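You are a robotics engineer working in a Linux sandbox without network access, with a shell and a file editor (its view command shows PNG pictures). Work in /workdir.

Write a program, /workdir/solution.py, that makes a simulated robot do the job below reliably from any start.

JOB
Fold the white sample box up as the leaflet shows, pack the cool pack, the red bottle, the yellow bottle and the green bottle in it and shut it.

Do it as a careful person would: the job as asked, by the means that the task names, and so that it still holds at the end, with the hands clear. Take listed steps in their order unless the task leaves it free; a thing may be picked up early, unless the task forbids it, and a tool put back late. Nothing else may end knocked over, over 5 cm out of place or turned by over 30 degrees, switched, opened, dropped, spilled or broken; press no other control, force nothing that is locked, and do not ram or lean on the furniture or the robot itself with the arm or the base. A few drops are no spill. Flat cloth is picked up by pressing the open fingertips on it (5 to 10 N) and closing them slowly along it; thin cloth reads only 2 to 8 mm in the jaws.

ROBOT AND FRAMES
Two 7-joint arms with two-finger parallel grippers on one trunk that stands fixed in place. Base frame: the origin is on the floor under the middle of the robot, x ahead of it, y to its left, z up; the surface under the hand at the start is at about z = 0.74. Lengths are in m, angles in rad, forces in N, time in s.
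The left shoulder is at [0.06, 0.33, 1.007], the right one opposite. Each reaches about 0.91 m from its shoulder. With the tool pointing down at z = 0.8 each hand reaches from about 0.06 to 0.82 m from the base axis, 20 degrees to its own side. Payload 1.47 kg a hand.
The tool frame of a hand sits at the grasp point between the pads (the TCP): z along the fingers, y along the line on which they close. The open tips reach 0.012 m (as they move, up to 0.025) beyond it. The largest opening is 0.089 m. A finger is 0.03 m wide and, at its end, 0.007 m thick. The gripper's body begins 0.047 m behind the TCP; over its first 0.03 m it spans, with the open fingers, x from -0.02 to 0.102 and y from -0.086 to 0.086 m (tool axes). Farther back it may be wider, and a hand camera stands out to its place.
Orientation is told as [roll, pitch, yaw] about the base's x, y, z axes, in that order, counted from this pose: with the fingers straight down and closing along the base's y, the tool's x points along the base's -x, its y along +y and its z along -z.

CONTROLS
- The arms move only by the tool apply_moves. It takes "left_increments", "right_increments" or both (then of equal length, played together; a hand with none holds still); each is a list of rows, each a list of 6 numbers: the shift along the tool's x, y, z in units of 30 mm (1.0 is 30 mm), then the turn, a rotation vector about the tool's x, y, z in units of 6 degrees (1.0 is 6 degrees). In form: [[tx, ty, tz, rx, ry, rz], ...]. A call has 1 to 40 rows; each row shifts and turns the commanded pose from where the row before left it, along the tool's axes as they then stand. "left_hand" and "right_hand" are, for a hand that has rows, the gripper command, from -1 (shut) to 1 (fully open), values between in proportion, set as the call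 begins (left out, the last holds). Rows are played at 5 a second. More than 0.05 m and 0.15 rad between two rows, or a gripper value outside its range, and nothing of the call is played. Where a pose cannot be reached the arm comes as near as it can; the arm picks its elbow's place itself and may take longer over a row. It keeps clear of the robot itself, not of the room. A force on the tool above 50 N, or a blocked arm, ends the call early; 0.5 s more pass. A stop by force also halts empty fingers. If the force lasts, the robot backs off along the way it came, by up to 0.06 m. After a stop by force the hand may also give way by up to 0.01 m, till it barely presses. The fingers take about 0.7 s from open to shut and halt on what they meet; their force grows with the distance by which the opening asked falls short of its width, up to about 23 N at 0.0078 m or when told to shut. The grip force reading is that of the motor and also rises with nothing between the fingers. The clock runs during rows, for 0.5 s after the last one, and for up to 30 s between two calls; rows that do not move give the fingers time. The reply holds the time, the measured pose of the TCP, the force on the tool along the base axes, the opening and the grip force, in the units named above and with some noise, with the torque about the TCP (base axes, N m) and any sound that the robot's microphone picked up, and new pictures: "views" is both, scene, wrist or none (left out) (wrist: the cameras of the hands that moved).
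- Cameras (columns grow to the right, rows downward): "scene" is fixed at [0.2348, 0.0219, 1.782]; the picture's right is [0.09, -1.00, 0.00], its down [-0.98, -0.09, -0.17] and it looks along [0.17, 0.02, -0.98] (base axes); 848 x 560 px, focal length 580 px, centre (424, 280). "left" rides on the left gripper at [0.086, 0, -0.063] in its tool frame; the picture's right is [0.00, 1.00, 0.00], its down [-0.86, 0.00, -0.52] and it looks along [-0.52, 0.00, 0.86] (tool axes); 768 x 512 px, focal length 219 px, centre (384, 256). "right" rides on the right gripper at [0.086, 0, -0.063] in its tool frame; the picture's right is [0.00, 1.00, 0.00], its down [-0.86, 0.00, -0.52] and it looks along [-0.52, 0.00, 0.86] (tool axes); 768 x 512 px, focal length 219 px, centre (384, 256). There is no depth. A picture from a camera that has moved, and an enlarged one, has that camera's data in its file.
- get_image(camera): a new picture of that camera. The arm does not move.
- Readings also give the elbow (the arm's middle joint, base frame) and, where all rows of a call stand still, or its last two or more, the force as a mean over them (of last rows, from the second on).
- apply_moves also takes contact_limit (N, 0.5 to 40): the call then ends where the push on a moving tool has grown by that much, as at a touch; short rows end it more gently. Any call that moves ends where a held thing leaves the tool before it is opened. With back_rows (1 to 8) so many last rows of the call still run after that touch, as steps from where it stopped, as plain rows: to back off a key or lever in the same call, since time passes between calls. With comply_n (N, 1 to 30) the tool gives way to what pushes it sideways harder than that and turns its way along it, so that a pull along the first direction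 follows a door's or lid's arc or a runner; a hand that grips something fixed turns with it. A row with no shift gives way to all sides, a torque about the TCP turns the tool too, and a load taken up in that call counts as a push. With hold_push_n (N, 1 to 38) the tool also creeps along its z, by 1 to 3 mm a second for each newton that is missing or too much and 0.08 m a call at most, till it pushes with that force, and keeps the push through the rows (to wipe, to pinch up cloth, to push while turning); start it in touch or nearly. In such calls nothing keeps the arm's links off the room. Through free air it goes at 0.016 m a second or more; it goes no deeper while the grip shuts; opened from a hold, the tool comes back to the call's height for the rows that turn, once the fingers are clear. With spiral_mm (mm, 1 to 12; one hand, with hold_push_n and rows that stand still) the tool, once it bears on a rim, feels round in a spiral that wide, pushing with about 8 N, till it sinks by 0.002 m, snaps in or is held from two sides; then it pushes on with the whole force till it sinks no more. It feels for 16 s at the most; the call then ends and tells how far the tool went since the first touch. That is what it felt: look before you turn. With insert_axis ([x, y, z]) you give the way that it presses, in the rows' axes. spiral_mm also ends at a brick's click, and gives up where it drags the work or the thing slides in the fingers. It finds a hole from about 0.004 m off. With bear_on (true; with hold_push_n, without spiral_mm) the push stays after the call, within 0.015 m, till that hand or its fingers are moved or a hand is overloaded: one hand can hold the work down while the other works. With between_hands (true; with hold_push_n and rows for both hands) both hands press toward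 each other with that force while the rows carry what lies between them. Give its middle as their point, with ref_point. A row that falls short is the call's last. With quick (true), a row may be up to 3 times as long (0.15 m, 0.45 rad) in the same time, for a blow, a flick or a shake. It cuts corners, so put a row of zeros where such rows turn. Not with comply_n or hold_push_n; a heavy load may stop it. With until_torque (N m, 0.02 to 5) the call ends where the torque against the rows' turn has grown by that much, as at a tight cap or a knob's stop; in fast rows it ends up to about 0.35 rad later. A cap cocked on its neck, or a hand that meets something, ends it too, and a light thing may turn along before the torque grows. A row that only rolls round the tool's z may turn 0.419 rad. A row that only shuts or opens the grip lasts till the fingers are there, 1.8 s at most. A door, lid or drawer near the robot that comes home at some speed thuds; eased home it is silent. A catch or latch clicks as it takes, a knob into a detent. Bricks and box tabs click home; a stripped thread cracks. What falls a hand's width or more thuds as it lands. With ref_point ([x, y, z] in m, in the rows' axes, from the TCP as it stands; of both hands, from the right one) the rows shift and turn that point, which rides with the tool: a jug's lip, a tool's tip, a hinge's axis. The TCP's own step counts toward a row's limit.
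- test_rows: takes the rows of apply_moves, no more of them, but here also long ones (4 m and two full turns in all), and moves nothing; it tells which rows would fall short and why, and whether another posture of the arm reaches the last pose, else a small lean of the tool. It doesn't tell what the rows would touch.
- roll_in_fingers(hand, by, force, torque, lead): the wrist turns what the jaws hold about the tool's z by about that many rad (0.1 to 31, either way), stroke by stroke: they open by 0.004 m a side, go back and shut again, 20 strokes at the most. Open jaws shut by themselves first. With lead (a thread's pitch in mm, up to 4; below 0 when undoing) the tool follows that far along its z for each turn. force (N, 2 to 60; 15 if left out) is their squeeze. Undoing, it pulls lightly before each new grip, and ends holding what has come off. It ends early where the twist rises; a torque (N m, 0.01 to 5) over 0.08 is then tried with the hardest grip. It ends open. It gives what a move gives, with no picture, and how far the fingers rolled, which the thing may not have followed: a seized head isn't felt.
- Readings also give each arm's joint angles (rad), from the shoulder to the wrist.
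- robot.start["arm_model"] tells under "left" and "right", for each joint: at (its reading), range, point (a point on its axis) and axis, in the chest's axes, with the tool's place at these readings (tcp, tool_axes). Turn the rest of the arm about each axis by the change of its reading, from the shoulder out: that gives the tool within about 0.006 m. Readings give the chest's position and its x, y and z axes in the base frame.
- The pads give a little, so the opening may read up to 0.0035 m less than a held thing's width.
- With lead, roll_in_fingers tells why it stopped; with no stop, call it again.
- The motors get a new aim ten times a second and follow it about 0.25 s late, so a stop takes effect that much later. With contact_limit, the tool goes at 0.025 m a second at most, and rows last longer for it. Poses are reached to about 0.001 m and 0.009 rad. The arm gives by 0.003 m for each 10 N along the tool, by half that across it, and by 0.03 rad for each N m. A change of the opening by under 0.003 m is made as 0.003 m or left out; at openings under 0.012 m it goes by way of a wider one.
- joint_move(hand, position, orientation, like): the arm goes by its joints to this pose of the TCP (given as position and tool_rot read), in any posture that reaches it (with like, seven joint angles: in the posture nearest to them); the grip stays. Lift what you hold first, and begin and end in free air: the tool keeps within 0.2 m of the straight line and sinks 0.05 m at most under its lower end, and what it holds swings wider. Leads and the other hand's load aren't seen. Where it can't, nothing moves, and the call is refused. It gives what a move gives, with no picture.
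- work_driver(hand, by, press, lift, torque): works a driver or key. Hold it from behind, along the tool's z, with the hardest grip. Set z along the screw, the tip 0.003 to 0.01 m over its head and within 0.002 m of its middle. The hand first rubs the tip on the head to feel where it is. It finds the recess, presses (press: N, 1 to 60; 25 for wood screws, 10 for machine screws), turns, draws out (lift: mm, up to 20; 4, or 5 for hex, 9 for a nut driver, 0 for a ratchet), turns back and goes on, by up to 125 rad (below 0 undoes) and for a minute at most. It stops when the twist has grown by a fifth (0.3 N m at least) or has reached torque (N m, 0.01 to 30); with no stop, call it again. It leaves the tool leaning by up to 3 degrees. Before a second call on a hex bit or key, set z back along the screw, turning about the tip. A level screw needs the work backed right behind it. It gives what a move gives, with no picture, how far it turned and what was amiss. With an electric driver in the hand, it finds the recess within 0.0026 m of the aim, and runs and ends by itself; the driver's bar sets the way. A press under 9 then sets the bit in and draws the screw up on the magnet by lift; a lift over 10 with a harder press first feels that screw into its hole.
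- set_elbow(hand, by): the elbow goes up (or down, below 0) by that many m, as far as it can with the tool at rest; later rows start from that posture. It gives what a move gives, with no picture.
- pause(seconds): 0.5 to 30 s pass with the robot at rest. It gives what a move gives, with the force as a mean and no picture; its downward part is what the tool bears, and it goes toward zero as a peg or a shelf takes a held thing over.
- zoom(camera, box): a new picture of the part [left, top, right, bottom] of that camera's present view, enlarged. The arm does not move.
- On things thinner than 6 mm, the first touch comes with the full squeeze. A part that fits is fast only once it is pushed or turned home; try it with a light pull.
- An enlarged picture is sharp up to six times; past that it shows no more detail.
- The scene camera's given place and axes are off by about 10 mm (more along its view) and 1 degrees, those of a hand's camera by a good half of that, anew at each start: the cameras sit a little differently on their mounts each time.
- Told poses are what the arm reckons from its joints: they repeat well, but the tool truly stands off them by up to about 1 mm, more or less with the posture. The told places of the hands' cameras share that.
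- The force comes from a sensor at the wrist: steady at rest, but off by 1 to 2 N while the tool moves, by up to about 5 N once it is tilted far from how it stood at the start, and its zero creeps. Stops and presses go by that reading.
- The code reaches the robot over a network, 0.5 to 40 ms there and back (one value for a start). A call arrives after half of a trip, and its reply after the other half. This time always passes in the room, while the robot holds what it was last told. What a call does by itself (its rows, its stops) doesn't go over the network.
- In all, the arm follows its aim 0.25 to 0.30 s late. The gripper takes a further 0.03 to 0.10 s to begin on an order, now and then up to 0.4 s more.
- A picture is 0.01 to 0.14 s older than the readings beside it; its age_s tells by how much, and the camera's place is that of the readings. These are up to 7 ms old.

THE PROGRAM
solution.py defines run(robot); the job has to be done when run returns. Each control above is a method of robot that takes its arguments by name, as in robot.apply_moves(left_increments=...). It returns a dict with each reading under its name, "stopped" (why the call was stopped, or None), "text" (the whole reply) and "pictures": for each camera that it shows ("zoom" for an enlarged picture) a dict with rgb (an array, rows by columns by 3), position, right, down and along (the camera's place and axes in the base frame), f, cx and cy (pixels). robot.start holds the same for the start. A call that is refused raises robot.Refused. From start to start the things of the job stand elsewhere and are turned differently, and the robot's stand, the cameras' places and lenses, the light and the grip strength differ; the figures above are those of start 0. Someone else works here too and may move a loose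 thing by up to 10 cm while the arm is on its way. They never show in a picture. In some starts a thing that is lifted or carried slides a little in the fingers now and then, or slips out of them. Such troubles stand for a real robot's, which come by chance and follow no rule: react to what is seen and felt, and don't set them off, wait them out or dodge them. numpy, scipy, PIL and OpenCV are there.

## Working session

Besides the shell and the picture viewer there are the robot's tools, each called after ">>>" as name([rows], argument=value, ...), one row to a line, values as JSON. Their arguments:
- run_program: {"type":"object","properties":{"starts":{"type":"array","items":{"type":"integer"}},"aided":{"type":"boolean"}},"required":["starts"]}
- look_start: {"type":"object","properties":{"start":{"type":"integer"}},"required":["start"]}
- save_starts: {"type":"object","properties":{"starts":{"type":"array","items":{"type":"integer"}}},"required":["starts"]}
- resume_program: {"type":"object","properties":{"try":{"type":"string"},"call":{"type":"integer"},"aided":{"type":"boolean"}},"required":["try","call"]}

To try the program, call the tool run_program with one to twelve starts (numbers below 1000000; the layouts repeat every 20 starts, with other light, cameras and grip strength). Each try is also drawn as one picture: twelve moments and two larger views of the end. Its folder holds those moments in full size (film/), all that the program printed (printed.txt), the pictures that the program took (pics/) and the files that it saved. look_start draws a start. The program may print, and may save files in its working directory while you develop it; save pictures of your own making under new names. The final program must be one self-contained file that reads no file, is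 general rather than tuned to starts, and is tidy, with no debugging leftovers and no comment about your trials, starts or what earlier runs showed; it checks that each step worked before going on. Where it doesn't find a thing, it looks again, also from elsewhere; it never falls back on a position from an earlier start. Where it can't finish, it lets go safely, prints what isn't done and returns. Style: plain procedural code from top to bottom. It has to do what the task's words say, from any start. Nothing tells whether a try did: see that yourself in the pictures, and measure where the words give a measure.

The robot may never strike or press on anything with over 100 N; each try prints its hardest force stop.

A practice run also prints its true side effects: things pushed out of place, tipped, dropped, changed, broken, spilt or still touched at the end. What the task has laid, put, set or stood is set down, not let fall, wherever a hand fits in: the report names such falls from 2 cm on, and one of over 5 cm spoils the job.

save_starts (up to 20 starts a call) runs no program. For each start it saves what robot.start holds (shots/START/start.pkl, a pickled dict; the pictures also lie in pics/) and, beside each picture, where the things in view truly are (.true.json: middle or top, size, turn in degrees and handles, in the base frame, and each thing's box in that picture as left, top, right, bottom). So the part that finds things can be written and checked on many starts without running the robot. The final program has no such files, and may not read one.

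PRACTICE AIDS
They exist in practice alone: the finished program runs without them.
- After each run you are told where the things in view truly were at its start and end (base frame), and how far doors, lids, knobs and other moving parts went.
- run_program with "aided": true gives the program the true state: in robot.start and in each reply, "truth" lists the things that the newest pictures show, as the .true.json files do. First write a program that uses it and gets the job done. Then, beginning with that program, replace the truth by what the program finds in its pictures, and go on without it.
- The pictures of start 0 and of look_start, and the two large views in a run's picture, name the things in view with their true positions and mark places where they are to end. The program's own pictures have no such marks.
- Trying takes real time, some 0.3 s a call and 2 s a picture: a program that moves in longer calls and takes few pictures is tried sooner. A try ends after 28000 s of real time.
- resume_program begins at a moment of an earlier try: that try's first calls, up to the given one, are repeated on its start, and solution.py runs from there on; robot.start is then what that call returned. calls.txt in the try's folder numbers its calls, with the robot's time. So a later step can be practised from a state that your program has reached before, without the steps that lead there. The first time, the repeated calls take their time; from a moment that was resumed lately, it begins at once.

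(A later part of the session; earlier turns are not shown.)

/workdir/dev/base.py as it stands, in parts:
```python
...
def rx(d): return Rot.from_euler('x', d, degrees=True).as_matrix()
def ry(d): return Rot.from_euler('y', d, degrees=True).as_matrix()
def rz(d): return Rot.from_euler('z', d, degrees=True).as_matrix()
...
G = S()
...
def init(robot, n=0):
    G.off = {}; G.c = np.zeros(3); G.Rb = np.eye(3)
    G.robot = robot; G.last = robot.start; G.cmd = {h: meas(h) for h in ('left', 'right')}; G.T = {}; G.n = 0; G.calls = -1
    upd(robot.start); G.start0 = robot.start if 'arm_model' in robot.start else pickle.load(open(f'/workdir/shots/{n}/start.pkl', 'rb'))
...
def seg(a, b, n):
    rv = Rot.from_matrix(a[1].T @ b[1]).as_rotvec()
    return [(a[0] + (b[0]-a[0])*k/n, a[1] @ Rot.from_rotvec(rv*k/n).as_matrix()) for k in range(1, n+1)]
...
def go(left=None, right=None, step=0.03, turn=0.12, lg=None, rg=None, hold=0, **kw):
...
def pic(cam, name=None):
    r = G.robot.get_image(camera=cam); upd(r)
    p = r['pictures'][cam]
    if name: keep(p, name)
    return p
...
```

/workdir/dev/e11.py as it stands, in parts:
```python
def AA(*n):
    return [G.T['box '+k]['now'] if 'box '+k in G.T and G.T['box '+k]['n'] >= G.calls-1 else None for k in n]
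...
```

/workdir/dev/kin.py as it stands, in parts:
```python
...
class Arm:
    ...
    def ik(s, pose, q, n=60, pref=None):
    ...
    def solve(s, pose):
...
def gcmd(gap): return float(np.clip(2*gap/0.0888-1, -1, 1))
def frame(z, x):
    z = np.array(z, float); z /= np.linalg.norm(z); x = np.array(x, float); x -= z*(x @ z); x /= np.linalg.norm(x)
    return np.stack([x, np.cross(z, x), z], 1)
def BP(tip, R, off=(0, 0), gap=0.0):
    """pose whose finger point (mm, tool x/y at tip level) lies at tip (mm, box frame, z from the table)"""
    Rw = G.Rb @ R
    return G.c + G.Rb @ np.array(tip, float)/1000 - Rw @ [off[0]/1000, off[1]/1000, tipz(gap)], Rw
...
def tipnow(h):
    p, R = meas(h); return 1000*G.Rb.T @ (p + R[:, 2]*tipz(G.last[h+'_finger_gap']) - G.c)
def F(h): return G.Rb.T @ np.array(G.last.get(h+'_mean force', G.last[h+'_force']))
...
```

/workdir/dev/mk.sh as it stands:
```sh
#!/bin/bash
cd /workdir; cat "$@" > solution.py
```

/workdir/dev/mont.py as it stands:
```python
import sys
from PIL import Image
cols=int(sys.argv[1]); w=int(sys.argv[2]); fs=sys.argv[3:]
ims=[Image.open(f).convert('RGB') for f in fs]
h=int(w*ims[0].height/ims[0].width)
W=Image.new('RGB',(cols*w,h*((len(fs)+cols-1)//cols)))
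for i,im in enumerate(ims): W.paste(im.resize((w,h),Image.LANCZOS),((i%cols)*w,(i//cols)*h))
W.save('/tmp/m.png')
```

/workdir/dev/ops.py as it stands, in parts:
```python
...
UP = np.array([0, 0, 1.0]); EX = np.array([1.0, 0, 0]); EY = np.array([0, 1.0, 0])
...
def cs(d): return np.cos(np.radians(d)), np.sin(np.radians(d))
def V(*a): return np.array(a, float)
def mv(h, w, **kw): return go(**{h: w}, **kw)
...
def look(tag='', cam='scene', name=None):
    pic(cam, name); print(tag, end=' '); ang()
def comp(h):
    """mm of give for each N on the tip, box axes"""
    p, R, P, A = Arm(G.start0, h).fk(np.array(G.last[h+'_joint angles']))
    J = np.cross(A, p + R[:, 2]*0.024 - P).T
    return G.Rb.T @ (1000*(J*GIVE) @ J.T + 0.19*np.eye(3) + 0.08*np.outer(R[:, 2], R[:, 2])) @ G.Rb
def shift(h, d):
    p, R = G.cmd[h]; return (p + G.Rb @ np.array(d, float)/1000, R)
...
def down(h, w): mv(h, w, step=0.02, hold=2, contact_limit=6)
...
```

>>> resume_program(try="runs/034_start6", call=243, aided=true)

```text
start 6: the program ran to its end; ended at 446 s after 56 calls; force stops 0; side effects: none; picture: runs/035_start6/film.png
truly, at the start (base frame, m): white sample box middle [0.473, 0.152, 0.741], turned -4.0 degrees; cool pack middle [0.52, -0.296, 0.758], turned -68.0 degrees; white sample box inside top [0.473, 0.154, 0.743], turned -4.0 degrees; red bottle middle [0.421, -0.214, 0.763], turned -68.0 degrees; yellow bottle middle [0.477, -0.191, 0.763], turned -68.0 degrees; green bottle middle [0.532, -0.168, 0.763], turned -68.0 degrees; white sample board middle [0.497, -0.24, 0.744], turned -68.0 degrees; white sample box front wall middle [0.466, 0.061, 0.741], turned to -0.0 degrees (shut 90.0, open 0.0); white sample box left side middle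 [0.355, 0.16, 0.741], turned to 0.0 degrees (shut 90.0, open 0.0); white sample box wall top middle [0.465, 0.037, 0.741], turned to -0.0 degrees (shut 90.0, open 0.0); white sample box back wall middle [0.479, 0.243, 0.741], turned to -0.0 degrees (shut 90.0, open 0.0); white sample box left front ear middle [0.349, 0.067, 0.741], turned to -0.0 degrees (shut 90.0, open 0.0); white sample box inner wall middle [0.463, 0.012, 0.741], turned to 0.0 degrees (shut 90.0, open 0.0); white sample box left back ear middle [0.361, 0.25, 0.741], turned to 0.0 degrees (shut 90.0, open 0.0); white sample box right side middle [0.591, 0.144, 0.741], turned to 0.0 degrees (shut 90.0, open 0.0); white sample box right front ear middle [0.584, 0.051, 0.741], turned to -0.0 degrees (shut 90.0, open 0.0)
truly, at the end (base frame, m): white sample box middle [0.423, 0.221, 0.741], turned -92.0 degrees; cool pack middle [0.426, 0.273, 0.753], turned -92.0 degrees; white sample box inside top [0.425, 0.221, 0.743], turned -92.0 degrees; red bottle middle [0.424, 0.229, 0.758], turned -2.0 degrees; yellow bottle middle [0.423, 0.194, 0.758], turned -2.0 degrees; green bottle middle [0.421, 0.159, 0.758], turned -2.0 degrees; white sample box right side middle [0.419, 0.124, 0.763], turned to 88.8 degrees (shut 90.0, open 0.0); white sample box right back ear middle [0.486, 0.146, 0.763], turned to 91.0 degrees (shut 90.0, open 0.0); white sample box wall top middle [0.357, 0.223, 0.785], turned to 85.5 degrees (shut 90.0, open 0.0); white sample box inner wall middle [0.361, 0.223, 0.764], turned to 93.5 degrees (shut 90.0, open 0.0); white sample box front wall middle [0.354, 0.223, 0.763], turned to 89.3 degrees (shut 90.0, open 0.0); white sample box back wall middle [0.509, 0.218,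 0.755], turned to 37.2 degrees (shut 90.0, open 0.0); white sample box right lid wing middle [0.568, 0.113, 0.818], turned to 50.8 degrees (shut 90.0, open 0.0); white sample box left back ear middle [0.491, 0.291, 0.763], turned to 91.1 degrees (shut 90.0, open 0.0); white sample box lid middle [0.577, 0.215, 0.806], turned to -0.1 degrees (shut 90.0, open 0.0); white sample box left side middle [0.426, 0.318, 0.763], turned to 88.8 degrees (shut 90.0, open 0.0)
truly, parts that move: white sample box front wall turns from 90 (shut) to 0 (open) degrees: -0 at the start, -0 to 89.6 on the way, 89.3 at the end; white sample box left side turns from 90 (shut) to 0 (open) degrees: 0 at the start, 0 to 88.9 on the way, 88.8 at the end; white sample box wall top turns from 90 (shut) to 0 (open) degrees: -0 at the start, -0 to 85.8 on the way, 85.5 at the end; white sample box back wall turns from 90 (shut) to 0 (open) degrees: -0 at the start, -0 to 80.7 on the way, 37.2 at the end; white sample box left front ear turns from 90 (shut) to 0 (open) degrees: -0 at the start, -0 to 89.5 on the way, 89.5 at the end; white sample box inner wall turns from 90 (shut) to 0 (open) degrees: 0 at the start, 0 to 94.9 on the way, 93.5 at the end; white sample box left back ear turns from 90 (shut) to 0 (open) degrees: 0 at the start, 0 to 91.2 on the way, 91.1 at the end; white sample box right side turns from 90 (shut) to 0 (open) degrees: 0 at the start, 0 to 88.8 on the way, 88.8 at the end
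     {'wall top': 85.7, 'inner wall': 94.9, 'front wall': 89.5, 'left side': 88.8, 'left back ear': 91.1, 'right side': 88.8, 'back wall': 37.2, 'right back ear': 91.0, 'left lid wing': 49.6} [423. 221. 742.] -92.0 0 t 360 call 1
cool pack gap 0.048 F [ 0.07 -0.48 -0.71] 28.0 [0.684, 0.218, -0.618, 2.255, 0.19, 0.716, -0.452]
   down [0.43 0.43 2.03]
put [-51.8   1.1  68.1] [-0.2  0.5 -0.6] [ 0. -0.  0.] g 54.0 [37.2, -0.1, 49.6, None, None, 91.1, 91.0] [ 0. -0.  1.] -92.0 0 17
   [-52.   1.  13.] -92.0 0
red bottle gap 0.0828 F [-0.12 -0.18 -0.52] 27.8 [0.96, -0.047, -0.651, 2.56, -0.056, 0.621, -0.031]
   down [0.11 0.23 1.43]
put [-6.4  0.6 70.7] [-0.   0.5 -0.2] [-0. -0.  0.] g 88.8 [37.2, -0.1, None, None, None, 91.1, 91.0] [ 0. -0.  1.] -92.0 0 30
   [-8.  1. 18.] -2.0 0
yellow bottle gap 0.0828 F [-0.21 -0.27 -0.55] 27.1 [0.972, 0.169, -0.648, 2.344, 0.164, 0.667, -0.187]
   down [0.42 0.48 1.95]
put [28.4  1.  70.2] [-0.   0.8 -0.2] [-0. -0.  0.] g 88.8 [37.2, -0.1, None, None, None, 91.1, 91.0] [ 0. -0.  1.] -92.0 0 43
   [27.  1. 18.] -2.0 0
green bottle gap 0.0832 F [-0.23 -0.46 -0.47] 27.7 [0.906, 0.36, -0.597, 2.107, 0.286, 0.754, -0.258]
   down [-0.62  0.14  1.72]
put [63.3  0.6 71.4] [-0.2  0.2 -0.1] [ 0. -0.  0.] g 88.8 [37.2, -0.1, None, 50.8, None, 91.1, 91.0] [ 0. -0.  1.] -92.0 0 56
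   [62.  0. 18.] -2.0 0
```

```bash
cd /workdir; python3 - <<'E'
s=open('dev/e11.py').read()
s=s[:s.index('def run')]
s+='''
LID = ('back wall', 'lid', 'left lid wing', 'right lid wing', 'lid flap')
def lidpt(b, l, s, n, x):
    return V(x, 69+43*cs(b)[0]+s*cs(b+l)[0]-n*cs(b+l)[1], 1.5+43*cs(b)[1]+s*cs(b+l)[1]+n*cs(b+l)[0])
def CP(s, b, l, th, r=23, out=0, along=95):
    R = ry(25*s) @ frame(-UP, V(0.5*s, 0.866, 0)); c, sn = cs(th)
    return BP(lidpt(b, l, along, r*sn-1.5*c, s*(92+r*c+1.5*sn+out)), R, off=(-15, 7*np.sign(R[:, 1] @ V(-s, 0, 0))))
def both(P, **kw): return go(left=[CP(-1, *p) for p in P], right=[CP(1, *p) for p in P], **kw)
def see2(tag, F0=(0, 0)):
    pic('scene'); a = AA(*LID); pic('left'); b = AA(*LID); pic('right'); c = AA(*LID); t = G.T['box']
    print(tag, (F('left')-F0[0]).round(1), (F('right')-F0[1]).round(1), AA(*LID), [x if x is not None else y for x, y in zip(b, a)], (1000*G.Rb.T @ (np.array(t['centre'])-G.c)).round(0), t['yaw'], t['tilt'], G.calls)
def run(robot):
    init(robot, 6); look(); G.Rb = rz(-92); G.c = V(0.43, 0.22, 0.74) + G.Rb @ V(-0.001, -0.007, 0)
    go(left=BP([-170, 60, 170], CP(-1, 0, 0, 0)[1]*0+G.Rb.T @ CP(-1, 0, 0, 0)[1]), right=BP([170, 60, 170], G.Rb.T @ CP(1, 0, 0, 0)[1]), lg=-1, rg=-1)
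    both([(45, 0, 50, 23, 35), (24, 0, 50, 23, 30)], hold=2); F0 = F('left'), F('right')
    both([(24, 0, 50), (35, 0, 50), (48, 2, 50), (60, 4, 52)], step=0.012, hold=2); see2('b60', F0)
    both([(67, 5, 62), (74, 6, 74), (80, 7, 86), (85, 8, 99)], step=0.008, hold=2); see2('b85', F0)
    both([(90, l, 99) for l in (12, 20, 28, 36)], step=0.008, hold=2); see2('l36', F0)
    both([(90, l, 99) for l in (44, 52, 58)], step=0.008, hold=2); see2('l58', F0)
    both([(90, l, 99) for l in (65, 72)], step=0.008, hold=2); see2('l72', F0); print('CALL', G.calls)
    both([(90, 72, 99, 23, 25)], step=0.008, hold=5); see2('free', F0)
'''
open('dev/e14.py','w').write(s)
E
dev/mk.sh dev/base.py dev/kin.py dev/ops.py dev/e14.py
```

```text
(no output)
```

>>> resume_program(try="runs/035_start6", call=299, aided=true)

```text
start 6: the program ran to its end; ended at 470 s after 27 calls; force stops 0; side effects: lab box right dust is still touched; lab box left dust is still touched; picture: runs/036_start6/film.png
truly, at the start (base frame, m): white sample box middle [0.473, 0.152, 0.741], turned -4.0 degrees; cool pack middle [0.52, -0.296, 0.758], turned -68.0 degrees; white sample box inside top [0.473, 0.154, 0.743], turned -4.0 degrees; red bottle middle [0.421, -0.214, 0.763], turned -68.0 degrees; yellow bottle middle [0.477, -0.191, 0.763], turned -68.0 degrees; green bottle middle [0.532, -0.168, 0.763], turned -68.0 degrees; white sample board middle [0.497, -0.24, 0.744], turned -68.0 degrees; white sample box front wall middle [0.466, 0.061, 0.741], turned to -0.0 degrees (shut 90.0, open 0.0); white sample box left side middle [0.355, 0.16, 0.741], turned to 0.0 degrees (shut 90.0, open 0.0); white sample box wall top middle [0.465, 0.037, 0.741],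 turned to -0.0 degrees (shut 90.0, open 0.0); white sample box back wall middle [0.479, 0.243, 0.741], turned to -0.0 degrees (shut 90.0, open 0.0); white sample box left front ear middle [0.349, 0.067, 0.741], turned to -0.0 degrees (shut 90.0, open 0.0); white sample box inner wall middle [0.463, 0.012, 0.741], turned to 0.0 degrees (shut 90.0, open 0.0); white sample box left back ear middle [0.361, 0.25, 0.741], turned to 0.0 degrees (shut 90.0, open 0.0); white sample box right side middle [0.591, 0.144, 0.741], turned to 0.0 degrees (shut 90.0, open 0.0); white sample box right front ear middle [0.584, 0.051, 0.741], turned to -0.0 degrees (shut 90.0, open 0.0)
truly, at the end (base frame, m): white sample box middle [0.418, 0.221, 0.741], turned -91.0 degrees; cool pack middle [0.42, 0.273, 0.753], turned -91.0 degrees; white sample box inside top [0.42, 0.221, 0.743], turned -91.0 degrees; red bottle middle [0.42, 0.229, 0.758], turned -1.0 degrees; yellow bottle middle [0.419, 0.194, 0.758], turned -1.0 degrees; green bottle middle [0.418, 0.159, 0.758], turned -1.0 degrees; white sample box right side middle [0.416, 0.124, 0.763], turned to 88.8 degrees (shut 90.0, open 0.0); white sample box left side middle [0.42, 0.318, 0.763], turned to 88.8 degrees (shut 90.0, open 0.0); white sample box left lid wing middle [0.454, 0.322, 0.836], turned to 53.9 degrees (shut 90.0, open 0.0); white sample box right lid wing middle [0.449, 0.12, 0.836], turned to 57.2 degrees (shut 90.0, open 0.0); white sample box left back ear middle [0.485, 0.292, 0.763], turned to 91.1 degrees (shut 90.0, open 0.0); white sample box right back ear middle [0.482, 0.147, 0.763], turned to 91.0 degrees (shut 90.0, open 0.0); white sample box wall top middle [0.352, 0.223, 0.785], turned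 to 85.5 degrees (shut 90.0, open 0.0); white sample box inner wall middle [0.356, 0.223, 0.764], turned to 93.5 degrees (shut 90.0, open 0.0); white sample box lid middle [0.465, 0.22, 0.84], turned to 39.3 degrees (shut 90.0, open 0.0); white sample box front wall middle [0.349, 0.223, 0.763], turned to 89.3 degrees (shut 90.0, open 0.0)
truly, parts that move: white sample box front wall turns from 90 (shut) to 0 (open) degrees: -0 at the start, -0 to 89.5 on the way, 89.3 at the end; white sample box left side turns from 90 (shut) to 0 (open) degrees: 0 at the start, 0 to 88.8 on the way, 88.8 at the end; white sample box wall top turns from 90 (shut) to 0 (open) degrees: -0 at the start, -0 to 85.7 on the way, 85.5 at the end; white sample box back wall turns from 90 (shut) to 0 (open) degrees: -0 at the start, -0 to 90.6 on the way, 79 at the end; white sample box left front ear turns from 90 (shut) to 0 (open) degrees: -0 at the start, -0 to 89.5 on the way, 89.5 at the end; white sample box inner wall turns from 90 (shut) to 0 (open) degrees: 0 at the start, 0 to 94.9 on the way, 93.5 at the end; white sample box left back ear turns from 90 (shut) to 0 (open) degrees: 0 at the start, 0 to 91.1 on the way, 91.1 at the end; white sample box right side turns from 90 (shut) to 0 (open) degrees: 0 at the start, 0 to 88.8 on the way, 88.8 at the end
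     {'right side': 88.8, 'right back ear': 91.0, 'wall top': 85.5, 'inner wall': 93.5, 'front wall': 89.3, 'back wall': 37.2, 'right lid wing': 50.8, 'left front ear': 89.5, 'left back ear': 91.1} [423. 221. 741.] -92.0 0 t 446 call 1
b60 [ 0.1 -0.5  0.2] [0.9 0.  0.2] [60.0, 2.4, 53.4, 54.0, 54.8] [60.0, 2.4, 53.4, 54.0, 54.8] [ 0. -0.  1.] -92.0 0 7
b85 [-2.3 -0.4  0.8] [2.9 0.5 0.4] [82.7, 7.2, 90.0, 90.6, 54.8] [82.7, 7.2, 90.0, 90.6, 54.8] [-1. -4.  1.] -92.0 0 11
l36 [-1.9 -0.2  1.2] [2.2 0.3 1.2] [90.6, 28.6, 90.4, 91.4, 54.8] [90.6, 28.6, 90.4, 91.4, 54.8] [-1. -5.  1.] -92.0 0 15
l58 [-1.6 -0.2  0.8] [2.  0.  0.8] [90.6, 48.7, 90.1, 91.1, 54.8] [90.6, 48.7, 90.1, 91.1, 54.8] [-1. -5.  1.] -92.0 0 19
l72 [-2.1  0.5  0.8] [ 1.8 -0.7  0.8] [90.6, 56.6, 87.3, 86.2, 54.7] [90.6, 56.6, 87.3, 86.2, 54.7] [-1. -5.  1.] -92.0 0 23
CALL 23
free [-0.  -0.3  0.1] [0.5 0.1 0.6] [None, 39.3, 53.9, 57.2, None] [79.0, 39.3, 53.9, 57.2, 54.6] [ 0. -5.  1.] -91.0 0 27
```

```bash
cd /workdir; R=runs/036_start6; ls $R/pics | grep png | tr '\n' ' '; python3 dev/mont.py 3 620 $(ls $R/pics/*.png | tail -9)
```

```text
351_right.png 352_scene.png 356_scene.png 357_left.png 358_right.png 360_scene.png 361_left.png 362_right.png 364_scene.png 365_left.png 366_right.png 368_scene.png 369_left.png 370_right.png 372_scene.png 373_left.png 374_right.png 376_scene.png 377_left.png 378_right.png 
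```

View /tmp/m.png

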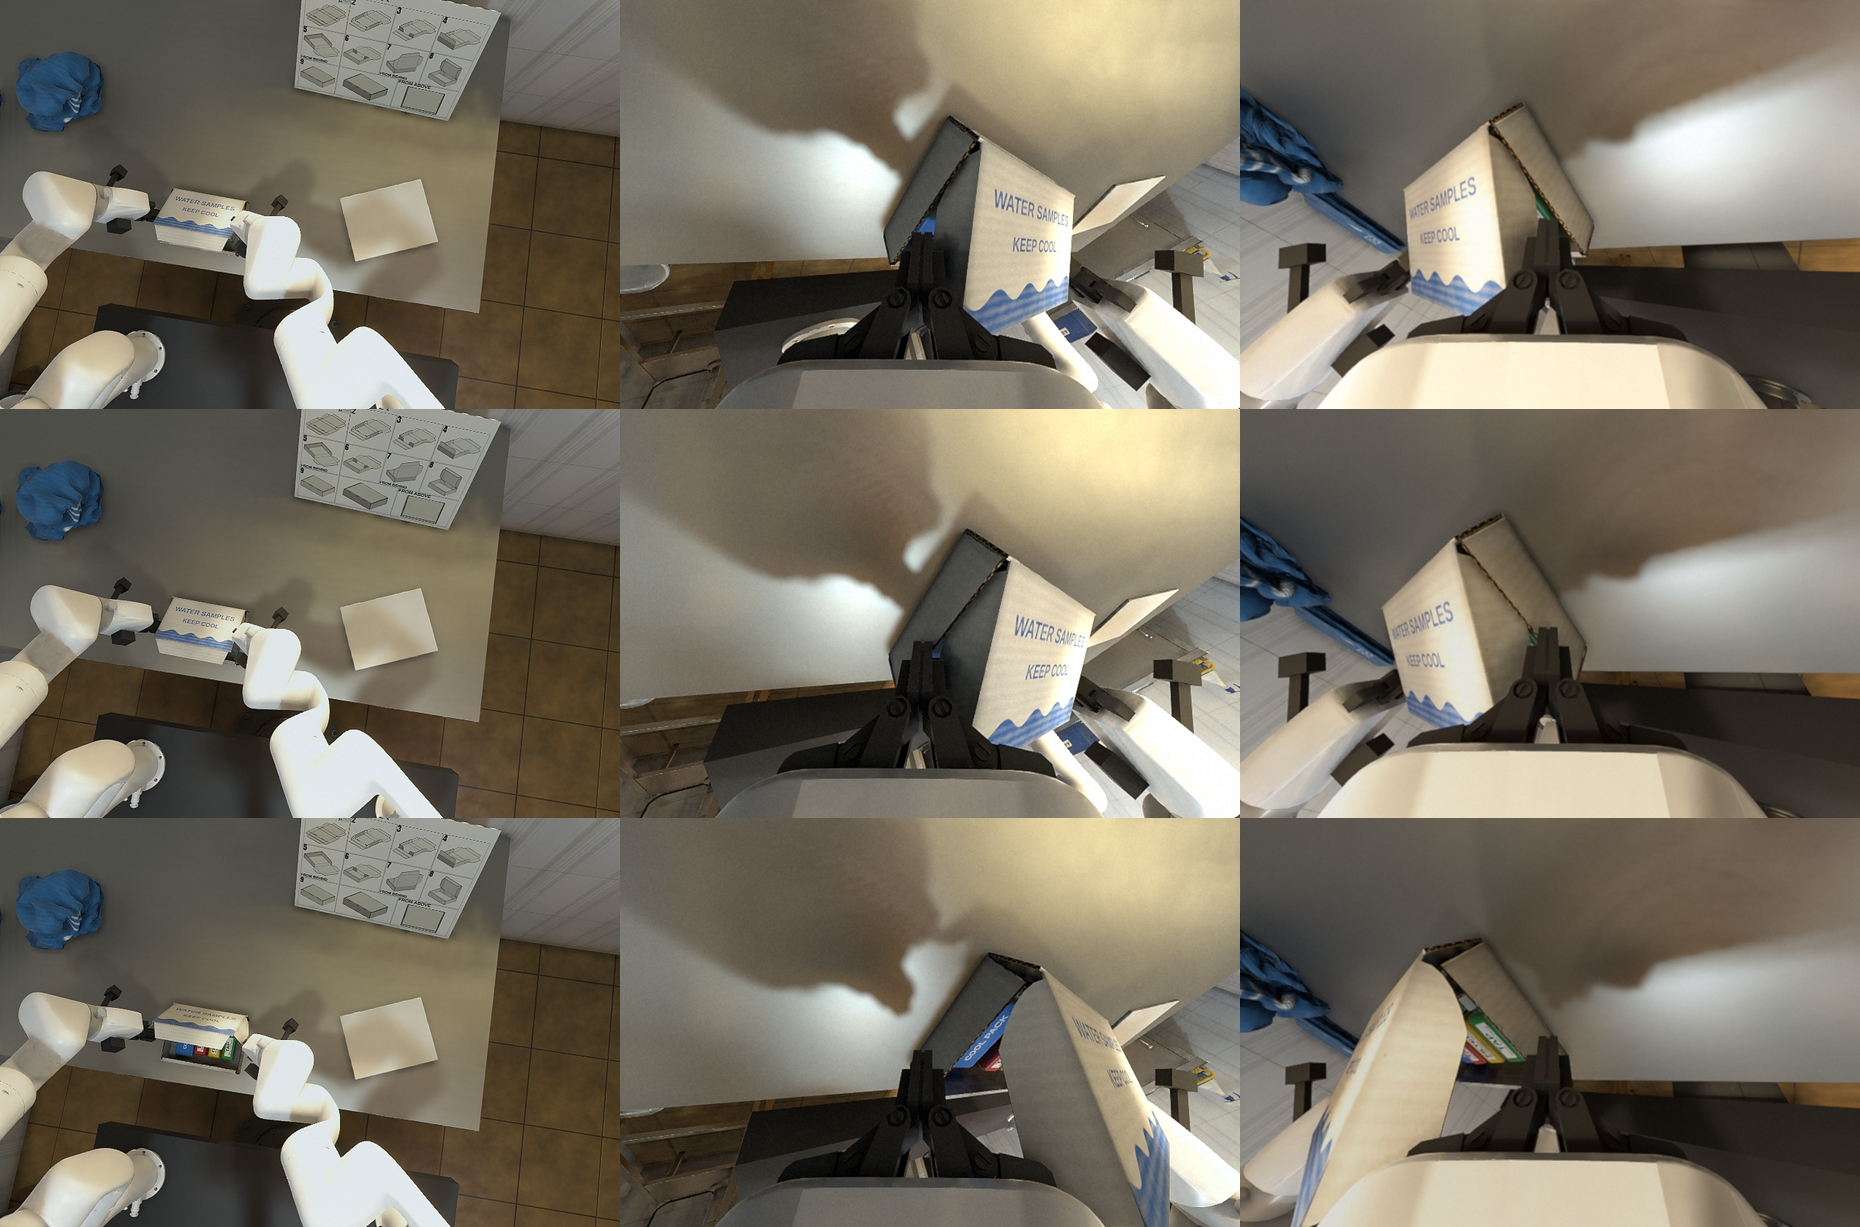

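```bash
cd /workdir; python3 - <<'E'
s=open('dev/e14.py').read()
s=s[:s.index('def CP')]
s+='''
GS = 0.032
def CP(s, b, l, th, phi=35, out=0, along=100):
    R = ry(35*s) @ frame(-UP, V(cs(phi)[1]*s, cs(phi)[0], 0)); k = np.sign(R[:, 1] @ EY); u = R[:, 1]*k
    N = lidpt(b, l, 0, 1, 0) - lidpt(b, l, 0, 0, 0); c, sn = cs(th)
    n = -max(N @ (u*1000*GS), N @ (u*1000*GS+30*R[:, 0])) - 1.5 if phi == 35 else 17
    x = 92 + (n*c+1.5)/sn + 7*max(0, cs(phi-th)[1]) - 2.6 + out
    return BP(lidpt(b, l, along, n, s*x), R, off=(-15, -k*500*GS), gap=GS)
def both(P, **kw): return go(left=[CP(-1, *p) for p in P], right=[CP(1, *p) for p in P], **kw)
def see2(tag, F0=(0, 0)):
    pic('scene'); a = AA(*LID); pic('left'); b = AA(*LID); pic('right'); c = AA(*LID); t = G.T['box']
    print(tag, (F('left')-F0[0]).round(1), (F('right')-F0[1]).round(1), [x if x is not None else y if y is not None else z for x, y, z in zip(c, b, a)], (1000*G.Rb.T @ (np.array(t['centre'])-G.c)).round(0), t['yaw'], t['tilt'], G.calls)
def KP(e, dy=0, up=0, x=0):
    g = 0.08; Q = rx(-e-7); o = V(x, 69, 44.5); R = Q @ frame(-UP, -EX); k = np.sign(R[:, 1] @ EY)
    return BP(o + rx(-e) @ V(0, -77.5, 1.5+up) + V(0, dy, 0), R, off=(0, -k*500*g), gap=g)
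def TP(y, z): return BP([0, y-15, z], frame(-UP, -EY))
def run(robot):
    init(robot, 6); look(); G.Rb = rz(-92); G.c = V(0.43, 0.22, 0.74) + G.Rb @ V(-0.001, -0.007, 0)
    go(left=BP([-170, 60, 170], G.Rb.T @ CP(-1, 0, 0, 50, 70)[1]), right=BP([170, 60, 170], G.Rb.T @ CP(1, 0, 0, 50, 70)[1]), lg=gcmd(GS), rg=gcmd(GS))
    both([(45, 0, 50, 90, 35), (24, 0, 50, 90, 30)], hold=2); F0 = F('left'), F('right')
    both([(24, 0, 50, 90), (35, 0, 50, 90), (48, 2, 50, 90), (60, 4, 52, 90), (72, 5, 54, 90), (83, 7, 56, 90)], step=0.012, hold=2); see2('b83', F0)
    both([(84, 7, 65, 78), (85, 7, 75, 64), (86, 8, 86, 50), (87, 8, 97, 35)], step=0.008, turn=0.08, hold=2); see2('b87', F0)
    both([(90, l, 97) for l in (12, 20, 28, 36)], step=0.008, hold=2); see2('l36', F0)
    both([(90, l, 97) for l in (44, 52, 58)], step=0.008, hold=2); see2('l58', F0)
    both([(90, l, 97) for l in (64, 69)], step=0.008, hold=2); see2('l69', F0); print('CALL', G.calls)
    both([(90, 69, 97, 35, 5)], step=0.004, hold=2); see2('loose', F0)
    w = 'left'; mv(w, [shift(w, V(-10, 0, 40)), KP(21, 10, 40)]); mv(w, KP(21, 10, 12), lg=gcmd(0.08), hold=2); FL = F(w); down(w, KP(21, 10)); see2('back', (FL, F0[1]))
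    mv(w, KP(21, -4), step=0.004, hold=2); see2('back', (FL, F0[1]))
    G.c = G.c + G.Rb @ V(0, -0.004, 0)
    w = 'right'; mv(w, [shift(w, V(15, 0, 40))]); see2('alone', (FL, F0[1])); print('CALL', G.calls, G.c, G.last['right_joint angles'])
'''
open('dev/e15.py','w').write(s)
E
dev/mk.sh dev/base.py dev/kin.py dev/ops.py dev/e15.py
cat > /tmp/t.py <<'E'
import sys; sys.path.insert(0,'/workdir')
from solution import *
G.start0=pickle.load(open('/workdir/shots/6/start.pkl','rb')); G.c=V(0.423,0.22,0.74); G.Rb=rz(-92)
def chain(h, poses, q=None):
    A=Arm(G.start0,h); q=A.solve(poses[0]) if q is None else q; print(h, q.round(2))
    for a,b in zip(poses,poses[1:]):
        for p in seg(a,b,8): q,e=A.ik(p,q)
        print('   ',q.round(2), round(e,4), (1000*G.Rb.T@(b[0]-G.c)).round(0))
for h,s in (('left',-1),('right',1)): chain(h,[CP(s,*p) for p in [(24,0,50,90,30),(83,7,56,90),(87,8,97,35),(90,36,97),(90,69,97)]]+([KP(21),KP(0)] if s<0 else [BP([100,-100,100],frame(-UP,-EX)),TP(-85,60)]))
E
python3 /tmp/t.py
```

```text
left [-0.32  0.68  0.04  1.55  0.6   1.2   0.94]
    [-0.34  0.15  0.03  2.13  0.62  1.17  0.89] 0.0 [-133.   73.  156.]
    [-0.34  0.08  0.1   2.2   0.64  1.15 -0.02] 0.0001 [-99.  66. 165.]
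    [-0.35 -0.02  0.08  2.4   0.67  1.08 -0.12] 0.0 [-99.  14. 135.]
    [-0.35  0.03  0.08  2.5   0.73  0.96 -0.23] 0.0001 [-99. -10.  86.]
    [0.04 0.43 0.2  1.94 0.01 1.25 1.77] 0.0 [ 0. 40. 68.]
    [ 0.05  0.19  0.21  2.35 -0.02  0.73  1.81] 0.0 [ 0. 33. 56.]
right [0.43 0.71 0.05 1.56 0.8  0.72 1.49]
    [0.57 0.31 0.1  2.   0.85 0.58 1.6 ] 0.0 [133.  73. 156.]
    [0.52 0.35 0.22 1.94 0.74 0.55 0.77] 0.0001 [ 99.  66. 165.]
    [0.55 0.3  0.29 2.1  0.87 0.41 0.7 ] 0.0002 [ 99.  14. 135.]
    [0.53 0.38 0.37 2.15 1.04 0.28 0.53] 0.0002 [ 99. -10.  86.]
    [ 0.72  0.31  0.36  1.98 -0.14  0.88 -0.39] 0.0 [ 100. -100.  124.]
    [ 0.69  0.72  0.57  1.56 -0.43  0.99 -1.72] 0.0 [  -0. -100.   84.]
```

```bash
cd /workdir; python3 - <<'E'
s=open('dev/e15.py').read()
a=s.index('def KP'); b=s.index('def TP')
s=s[:a]+'''def KP(e, dy=0, up=0, x=0):
    g = 0.08; R = rx(-e-7) @ frame(-UP, -EX); k = np.sign(R[:, 1] @ EY); c, sn = cs(e)
    return BP([x, 70.5+dy, 44.5+(1.5-1.5*sn-80*cs(7)[1])/c+up], R, off=(0, k*500*g), gap=g)
'''+s[b:]
open('dev/e15.py','w').write(s)
E
dev/mk.sh dev/base.py dev/kin.py dev/ops.py dev/e15.py
```

```text
(no output)
```

>>> resume_program(try="runs/035_start6", call=299, aided=true)

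```text
start 6: the program ran to its end; ended at 481 s after 41 calls; force stops 0; side effects: lab box lid is still touched; picture: runs/037_start6/film.png
truly, at the start (base frame, m): white sample box middle [0.473, 0.152, 0.741], turned -4.0 degrees; cool pack middle [0.52, -0.296, 0.758], turned -68.0 degrees; white sample box inside top [0.473, 0.154, 0.743], turned -4.0 degrees; red bottle middle [0.421, -0.214, 0.763], turned -68.0 degrees; yellow bottle middle [0.477, -0.191, 0.763], turned -68.0 degrees; green bottle middle [0.532, -0.168, 0.763], turned -68.0 degrees; white sample board middle [0.497, -0.24, 0.744], turned -68.0 degrees; white sample box front wall middle [0.466, 0.061, 0.741], turned to -0.0 degrees (shut 90.0, open 0.0); white sample box left side middle [0.355, 0.16, 0.741], turned to 0.0 degrees (shut 90.0, open 0.0); white sample box wall top middle [0.465, 0.037, 0.741], turned to -0.0 degrees (shut 90.0, open 0.0); white sample box back wall middle [0.479, 0.243, 0.741], turned to -0.0 degrees (shut 90.0, open 0.0); white sample box left front ear middle [0.349, 0.067, 0.741], turned to -0.0 degrees (shut 90.0, open 0.0); white sample box inner wall middle [0.463, 0.012, 0.741], turned to 0.0 degrees (shut 90.0, open 0.0); white sample box left back ear middle [0.361, 0.25, 0.741], turned to 0.0 degrees (shut 90.0, open 0.0); white sample box right side middle [0.591, 0.144, 0.741], turned to 0.0 degrees (shut 90.0, open 0.0); white sample box right front ear middle [0.584, 0.051, 0.741], turned to -0.0 degrees (shut 90.0, open 0.0)
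truly, at the end (base frame, m): white sample box middle [0.417, 0.222, 0.741], turned -91.0 degrees; white sample box lid middle [0.427, 0.222, 0.81], turned to 66.3 degrees (shut 90.0, open 0.0); white sample box back wall middle [0.486, 0.22, 0.763], turned to 90.6 degrees (shut 90.0, open 0.0); white sample box right lid wing middle [0.416, 0.129, 0.796], turned to 86.5 degrees (shut 90.0, open 0.0); white sample box right back ear middle [0.481, 0.148, 0.763], turned to 91.0 degrees (shut 90.0, open 0.0); white sample box left back ear middle [0.484, 0.293, 0.763], turned to 91.1 degrees (shut 90.0, open 0.0); white sample box left lid wing middle [0.42, 0.315, 0.796], turned to 86.5 degrees (shut 90.0, open 0.0); white sample box right side middle [0.415, 0.125, 0.763], turned to 88.8 degrees (shut 90.0, open 0.0); white sample box lid flap middle [0.353, 0.223, 0.826], turned to 54.8 degrees (shut 90.0, open 0.0); white sample box wall top middle [0.351, 0.223, 0.785], turned to 85.5 degrees (shut 90.0, open 0.0); white sample box inner wall middle [0.355, 0.223, 0.764], turned to 93.5 degrees (shut 90.0, open 0.0); white sample box left side middle [0.419, 0.319, 0.763], turned to 88.8 degrees (shut 90.0, open 0.0); white sample box front wall middle [0.348, 0.223, 0.763], turned to 89.3 degrees (shut 90.0, open 0.0); white sample board middle [0.497, -0.24, 0.744], turned -68.0 degrees
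truly, parts that move: white sample box front wall turns from 90 (shut) to 0 (open) degrees: -0 at the start, -0 to 89.3 on the way, 89.3 at the end; white sample box left side turns from 90 (shut) to 0 (open) degrees: 0 at the start, 0 to 88.8 on the way, 88.8 at the end; white sample box wall top turns from 90 (shut) to 0 (open) degrees: -0 at the start, -0 to 85.5 on the way, 85.5 at the end; white sample box back wall turns from 90 (shut) to 0 (open) degrees: -0 at the start, -0 to 90.6 on the way, 90.6 at the end; white sample box left front ear turns from 90 (shut) to 0 (open) degrees: -0 at the start, -0 to -0 on the way, -0 at the end; white sample box inner wall turns from 90 (shut) to 0 (open) degrees: 0 at the start, 0 to 93.5 on the way, 93.5 at the end; white sample box left back ear turns from 90 (shut) to 0 (open) degrees: 0 at the start, 0 to 91.1 on the way, 91.1 at the end; white sample box right side turns from 90 (shut) to 0 (open) degrees: 0 at the start, 0 to 88.8 on the way, 88.8 at the end
     {'right side': 88.8, 'right back ear': 91.0, 'wall top': 85.5, 'inner wall': 93.5, 'front wall': 89.3, 'back wall': 37.2, 'right lid wing': 50.8, 'left back ear': 91.1, 'left side': 88.8} [423. 221. 741.] -92.0 0 t 446 call 1
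b83 [-0.2  0.7  0. ] [1.  0.1 0.3] [82.4, 5.5, 60.5, 62.3, 54.8] [ 0. -3.  1.] -92.0 0 7
b87 [-5.4  0.4 -0.8] [5.3 0.2 0.3] [84.6, 8.3, 89.7, 94.8, 54.8] [ 1. -5.  2.] -91.0 0 11
l36 [-3.5 -0.1  1.2] [4.5 0.4 0.8] [90.6, 33.5, 93.8, 101.8, 54.8] [ 1. -6.  1.] -91.0 0 15
l58 [-3.5 -0.5  1.3] [ 3.6 -0.   0.7] [90.6, 55.2, 91.9, 102.7, 54.8] [ 1. -6.  1.] -91.0 0 19
l69 [-3.5 -0.6  1.4] [ 3.6 -0.2  1.4] [89.9, 66.2, 91.8, 103.2, 54.8] [ 1. -6.  1.] -91.0 0 23
CALL 23
STOP stopped in row 4 (right hand): the held thing left the tool; the commanded pose is now the measured one
loose [0.2 0.  0.6] [ 1.6 -0.6  1.3] [90.5, 66.3, 86.5, 86.6, 54.8] [-1. -5.  1.] -91.0 0 27
back [0.3 0.  0.7] [0.7 0.1 1.1] [90.6, 66.0, 86.5, 86.5, 54.8] [-1. -5.  1.] -91.0 0 33
back [0.2 1.7 1.9] [ 0.6 -0.4  0.7] [90.6, 66.1, 86.5, 86.5, 54.8] [-1. -6.  1.] -91.0 0 37
alone [-0.6  1.7  1.9] [-0.1 -0.1  0.1] [90.6, 66.3, 86.5, 86.5, 54.8] [-1. -2.  1.] -91.0 0 41
CALL 41 [0.419  0.2214 0.74  ] [1.141, 0.246, -0.321, 2.189, 1.152, 0.492, 0.511]
```

```bash
cd /workdir; python3 - <<'E'
s=open('dev/e15.py').read()
s=s[:s.index('def run')]
s+='''
def run(robot):
    init(robot, 6); look(); G.Rb = rz(-92); G.c = V(0.419, 0.2214, 0.74); w = 'right'
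    mv(w, [BP([120, -90, 110], frame(-UP, V(-1, 0.3, 0))), TP(-95, 100)], rg=-1); down(w, TP(-92, 63)); F0 = (F('left')*0, F(w)); see2('front', F0)
    mv(w, [TP(-78, 62), TP(-70, 56), TP(-62, 51), TP(-55, 49)], step=0.004, hold=2); see2('tuck', F0); print(tipnow(w))
    for e in (17, 13):
        mv('left', KP(e), step=0.003, hold=2); see2('e%d' % e, F0)
    mv(w, [TP(-70, 50), TP(-80, 80)], step=0.01); see2('off', F0)
    mv('left', [KP(e) for e in (8, 4, 0)], step=0.004, hold=2); see2('e0', F0)
    mv(w, TP(-40, 70)); down(w, TP(-40, 50)); mv(w, BP(V(0, -55, 46)-comp(w) @ UP*12, frame(-UP, -EY)), step=0.003, hold=3); see2('press', F0); print(tipnow(w)); print('CALL', G.calls)
    mv('left', [KP(0, 3, 3), KP(0, 10, 60)]); see2('left off', F0)
    mv(w, TP(-40, 100)); see2('free', F0)
    robot.pause(seconds=10); see2('later', F0)
    robot.pause(seconds=20); see2('later', F0)
'''
open('dev/e16.py','w').write(s)
E
dev/mk.sh dev/base.py dev/kin.py dev/ops.py dev/e16.py
```

```text
(no output)
```

>>> resume_program(try="runs/037_start6", call=340, aided=true)

```text
start 6: the program ran to its end; ended at 539 s after 48 calls; force stops 0; side effects: none; picture: runs/038_start6/film.png
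truly, at the start (base frame, m): white sample box middle [0.473, 0.152, 0.741], turned -4.0 degrees; cool pack middle [0.52, -0.296, 0.758], turned -68.0 degrees; white sample box inside top [0.473, 0.154, 0.743], turned -4.0 degrees; red bottle middle [0.421, -0.214, 0.763], turned -68.0 degrees; yellow bottle middle [0.477, -0.191, 0.763], turned -68.0 degrees; green bottle middle [0.532, -0.168, 0.763], turned -68.0 degrees; white sample board middle [0.497, -0.24, 0.744], turned -68.0 degrees; white sample box front wall middle [0.466, 0.061, 0.741], turned to -0.0 degrees (shut 90.0, open 0.0); white sample box left side middle [0.355, 0.16, 0.741], turned to 0.0 degrees (shut 90.0, open 0.0); white sample box wall top middle [0.465, 0.037, 0.741], turned to -0.0 degrees (shut 90.0, open 0.0); white sample box back wall middle [0.479, 0.243, 0.741], turned to -0.0 degrees (shut 90.0, open 0.0); white sample box left front ear middle [0.349, 0.067, 0.741], turned to -0.0 degrees (shut 90.0, open 0.0); white sample box inner wall middle [0.463, 0.012, 0.741], turned to 0.0 degrees (shut 90.0, open 0.0); white sample box left back ear middle [0.361, 0.25, 0.741], turned to 0.0 degrees (shut 90.0, open 0.0); white sample box right side middle [0.591, 0.144, 0.741], turned to 0.0 degrees (shut 90.0, open 0.0); white sample box right front ear middle [0.584, 0.051, 0.741], turned to -0.0 degrees (shut 90.0, open 0.0)
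truly, at the end (base frame, m): white sample box middle [0.415, 0.222, 0.741], turned -92.0 degrees; white sample box lid flap middle [0.359, 0.224, 0.801], turned to 87.5 degrees (shut 90.0, open 0.0); white sample box wall top middle [0.349, 0.224, 0.785], turned to 85.5 degrees (shut 90.0, open 0.0); white sample box lid middle [0.426, 0.222, 0.801], turned to 79.4 degrees (shut 90.0, open 0.0); white sample box front wall middle [0.346, 0.224, 0.763], turned to 89.3 degrees (shut 90.0, open 0.0); white sample box inner wall middle [0.353, 0.224, 0.764], turned to 93.5 degrees (shut 90.0, open 0.0); white sample box back wall middle [0.486, 0.22, 0.763], turned to 85.4 degrees (shut 90.0, open 0.0); white sample box left front ear middle [0.351, 0.294, 0.764], turned to 89.5 degrees (shut 90.0, open 0.0); white sample box left back ear middle [0.483, 0.293, 0.763], turned to 89.1 degrees (shut 90.0, open 0.0); white sample box left lid wing middle [0.421, 0.315, 0.786], turned to 86.7 degrees (shut 90.0, open 0.0); white sample box right lid wing middle [0.416, 0.129, 0.786], turned to 86.8 degrees (shut 90.0, open 0.0); white sample box left side middle [0.418, 0.319, 0.763], turned to 88.8 degrees (shut 90.0, open 0.0); white sample box right side middle [0.412, 0.125, 0.763], turned to 88.8 degrees (shut 90.0, open 0.0)
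truly, parts that move: white sample box front wall turns from 90 (shut) to 0 (open) degrees: -0 at the start, -0 to 89.3 on the way, 89.3 at the end; white sample box left side turns from 90 (shut) to 0 (open) degrees: 0 at the start, 0 to 88.8 on the way, 88.8 at the end; white sample box wall top turns from 90 (shut) to 0 (open) degrees: -0 at the start, -0 to 85.5 on the way, 85.5 at the end; white sample box back wall turns from 90 (shut) to 0 (open) degrees: -0 at the start, -0 to 90.6 on the way, 85.4 at the end; white sample box left front ear turns from 90 (shut) to 0 (open) degrees: -0 at the start, -0 to 89.5 on the way, 89.5 at the end; white sample box inner wall turns from 90 (shut) to 0 (open) degrees: 0 at the start, 0 to 93.5 on the way, 93.5 at the end; white sample box left back ear turns from 90 (shut) to 0 (open) degrees: 0 at the start, 0 to 91.1 on the way, 89.1 at the end; white sample box right side turns from 90 (shut) to 0 (open) degrees: 0 at the start, 0 to 88.8 on the way, 88.8 at the end
     {'lid': 66.3, 'back wall': 90.6, 'right lid wing': 86.5, 'right back ear': 91.0, 'left back ear': 91.1, 'left lid wing': 86.5, 'right side': 88.8, 'lid flap': 54.8, 'wall top': 85.5, 'inner wall': 93.5} [417. 222. 741.] -91.0 0 t 481 call 1
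front [-0.1  2.2  1.3] [0. 0. 0.] [90.6, 66.6, 86.5, 86.5, 54.8] [-1. -2.  1.] -91.0 0 6
tuck [-0.5  2.4  3.6] [-0.1 -3.  -0.2] [89.4, 66.7, 86.5, 86.5, 103.6] [-1. -2.  1.] -91.0 0 10
[ -0.0435 -71.9678  48.0817]
e17 [-0.   1.9  4.7] [-0.1 -2.8 -0.5] [88.9, 71.3, 86.6, 86.6, 104.7] [-1. -2.  1.] -91.0 0 14
e13 [-1.   3.5  5.4] [ 0.5 -4.6 -0.7] [88.7, 75.0, 86.7, 86.7, 102.4] [-1. -2.  1.] -91.0 0 18
off [-0.7  1.2  4.3] [-0.  -0.3  0. ] [88.7, 75.8, 86.7, 86.7, 91.7] [-1. -2.  1.] -91.0 0 22
e0 [0.  2.  8.4] [-0.1 -0.1 -0.2] [85.4, 79.4, 86.7, 86.8, 87.5] [-1. -2.  1.] -91.0 0 26
short right 0.0413 [1.093, 0.611, 0.042, 1.55, -0.028, 0.983, -1.969]
short right 0.0447 [1.091, 0.623, 0.044, 1.562, -0.03, 0.96, -1.969]
short right 0.0449 [1.089, 0.628, 0.045, 1.592, -0.033, 0.923, -1.967]
press [-0.  2.  8.] [-0.1 -0.1 -0.2] [85.4, 79.4, 86.7, 86.8, 87.5] [-1. -2.  1.] -91.0 0 32
[  4.2265 -96.7613  56.7815]
CALL 32
STOP stopped in row 3 (left hand): the held thing left the tool; the commanded pose is now the measured one
left off [-0.1  0.7 -0.1] [-0.1  0.  -0.4] [85.4, 79.4, 86.7, 86.8, 87.5] [-0. -4.  1.] -92.0 0 36
short right 0.0465 [1.077, 0.63, 0.047, 1.559, -0.035, 0.955, -1.977]
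free [-0.2  3.1  1.8] [-0.1 -3.3 -1.3] [85.4, 79.4, 86.7, 86.8, 87.5] [-0. -4.  1.] -92.0 0 40
later [-0.2  3.1  1.8] [-0.1 -3.3 -1.3] [85.4, 79.4, 86.7, 86.8, 87.5] [-0. -4.  1.] -92.0 0 43
later [-0.2  3.1  1.8] [-0.1 -3.3 -1.3] [85.4, 79.4, 86.7, 86.8, 87.5] [-0. -4.  1.] -92.0 0 46
```

```bash
cd /workdir; R=runs/038_start6; python3 dev/mont.py 3 620 $(ls $R/pics/*.png | tail -21 | head -3) $(ls $R/pics/*.png | tail -15 | head -3) $(ls $R/pics/*.png | tail -3)
```

```text
(no output)
```

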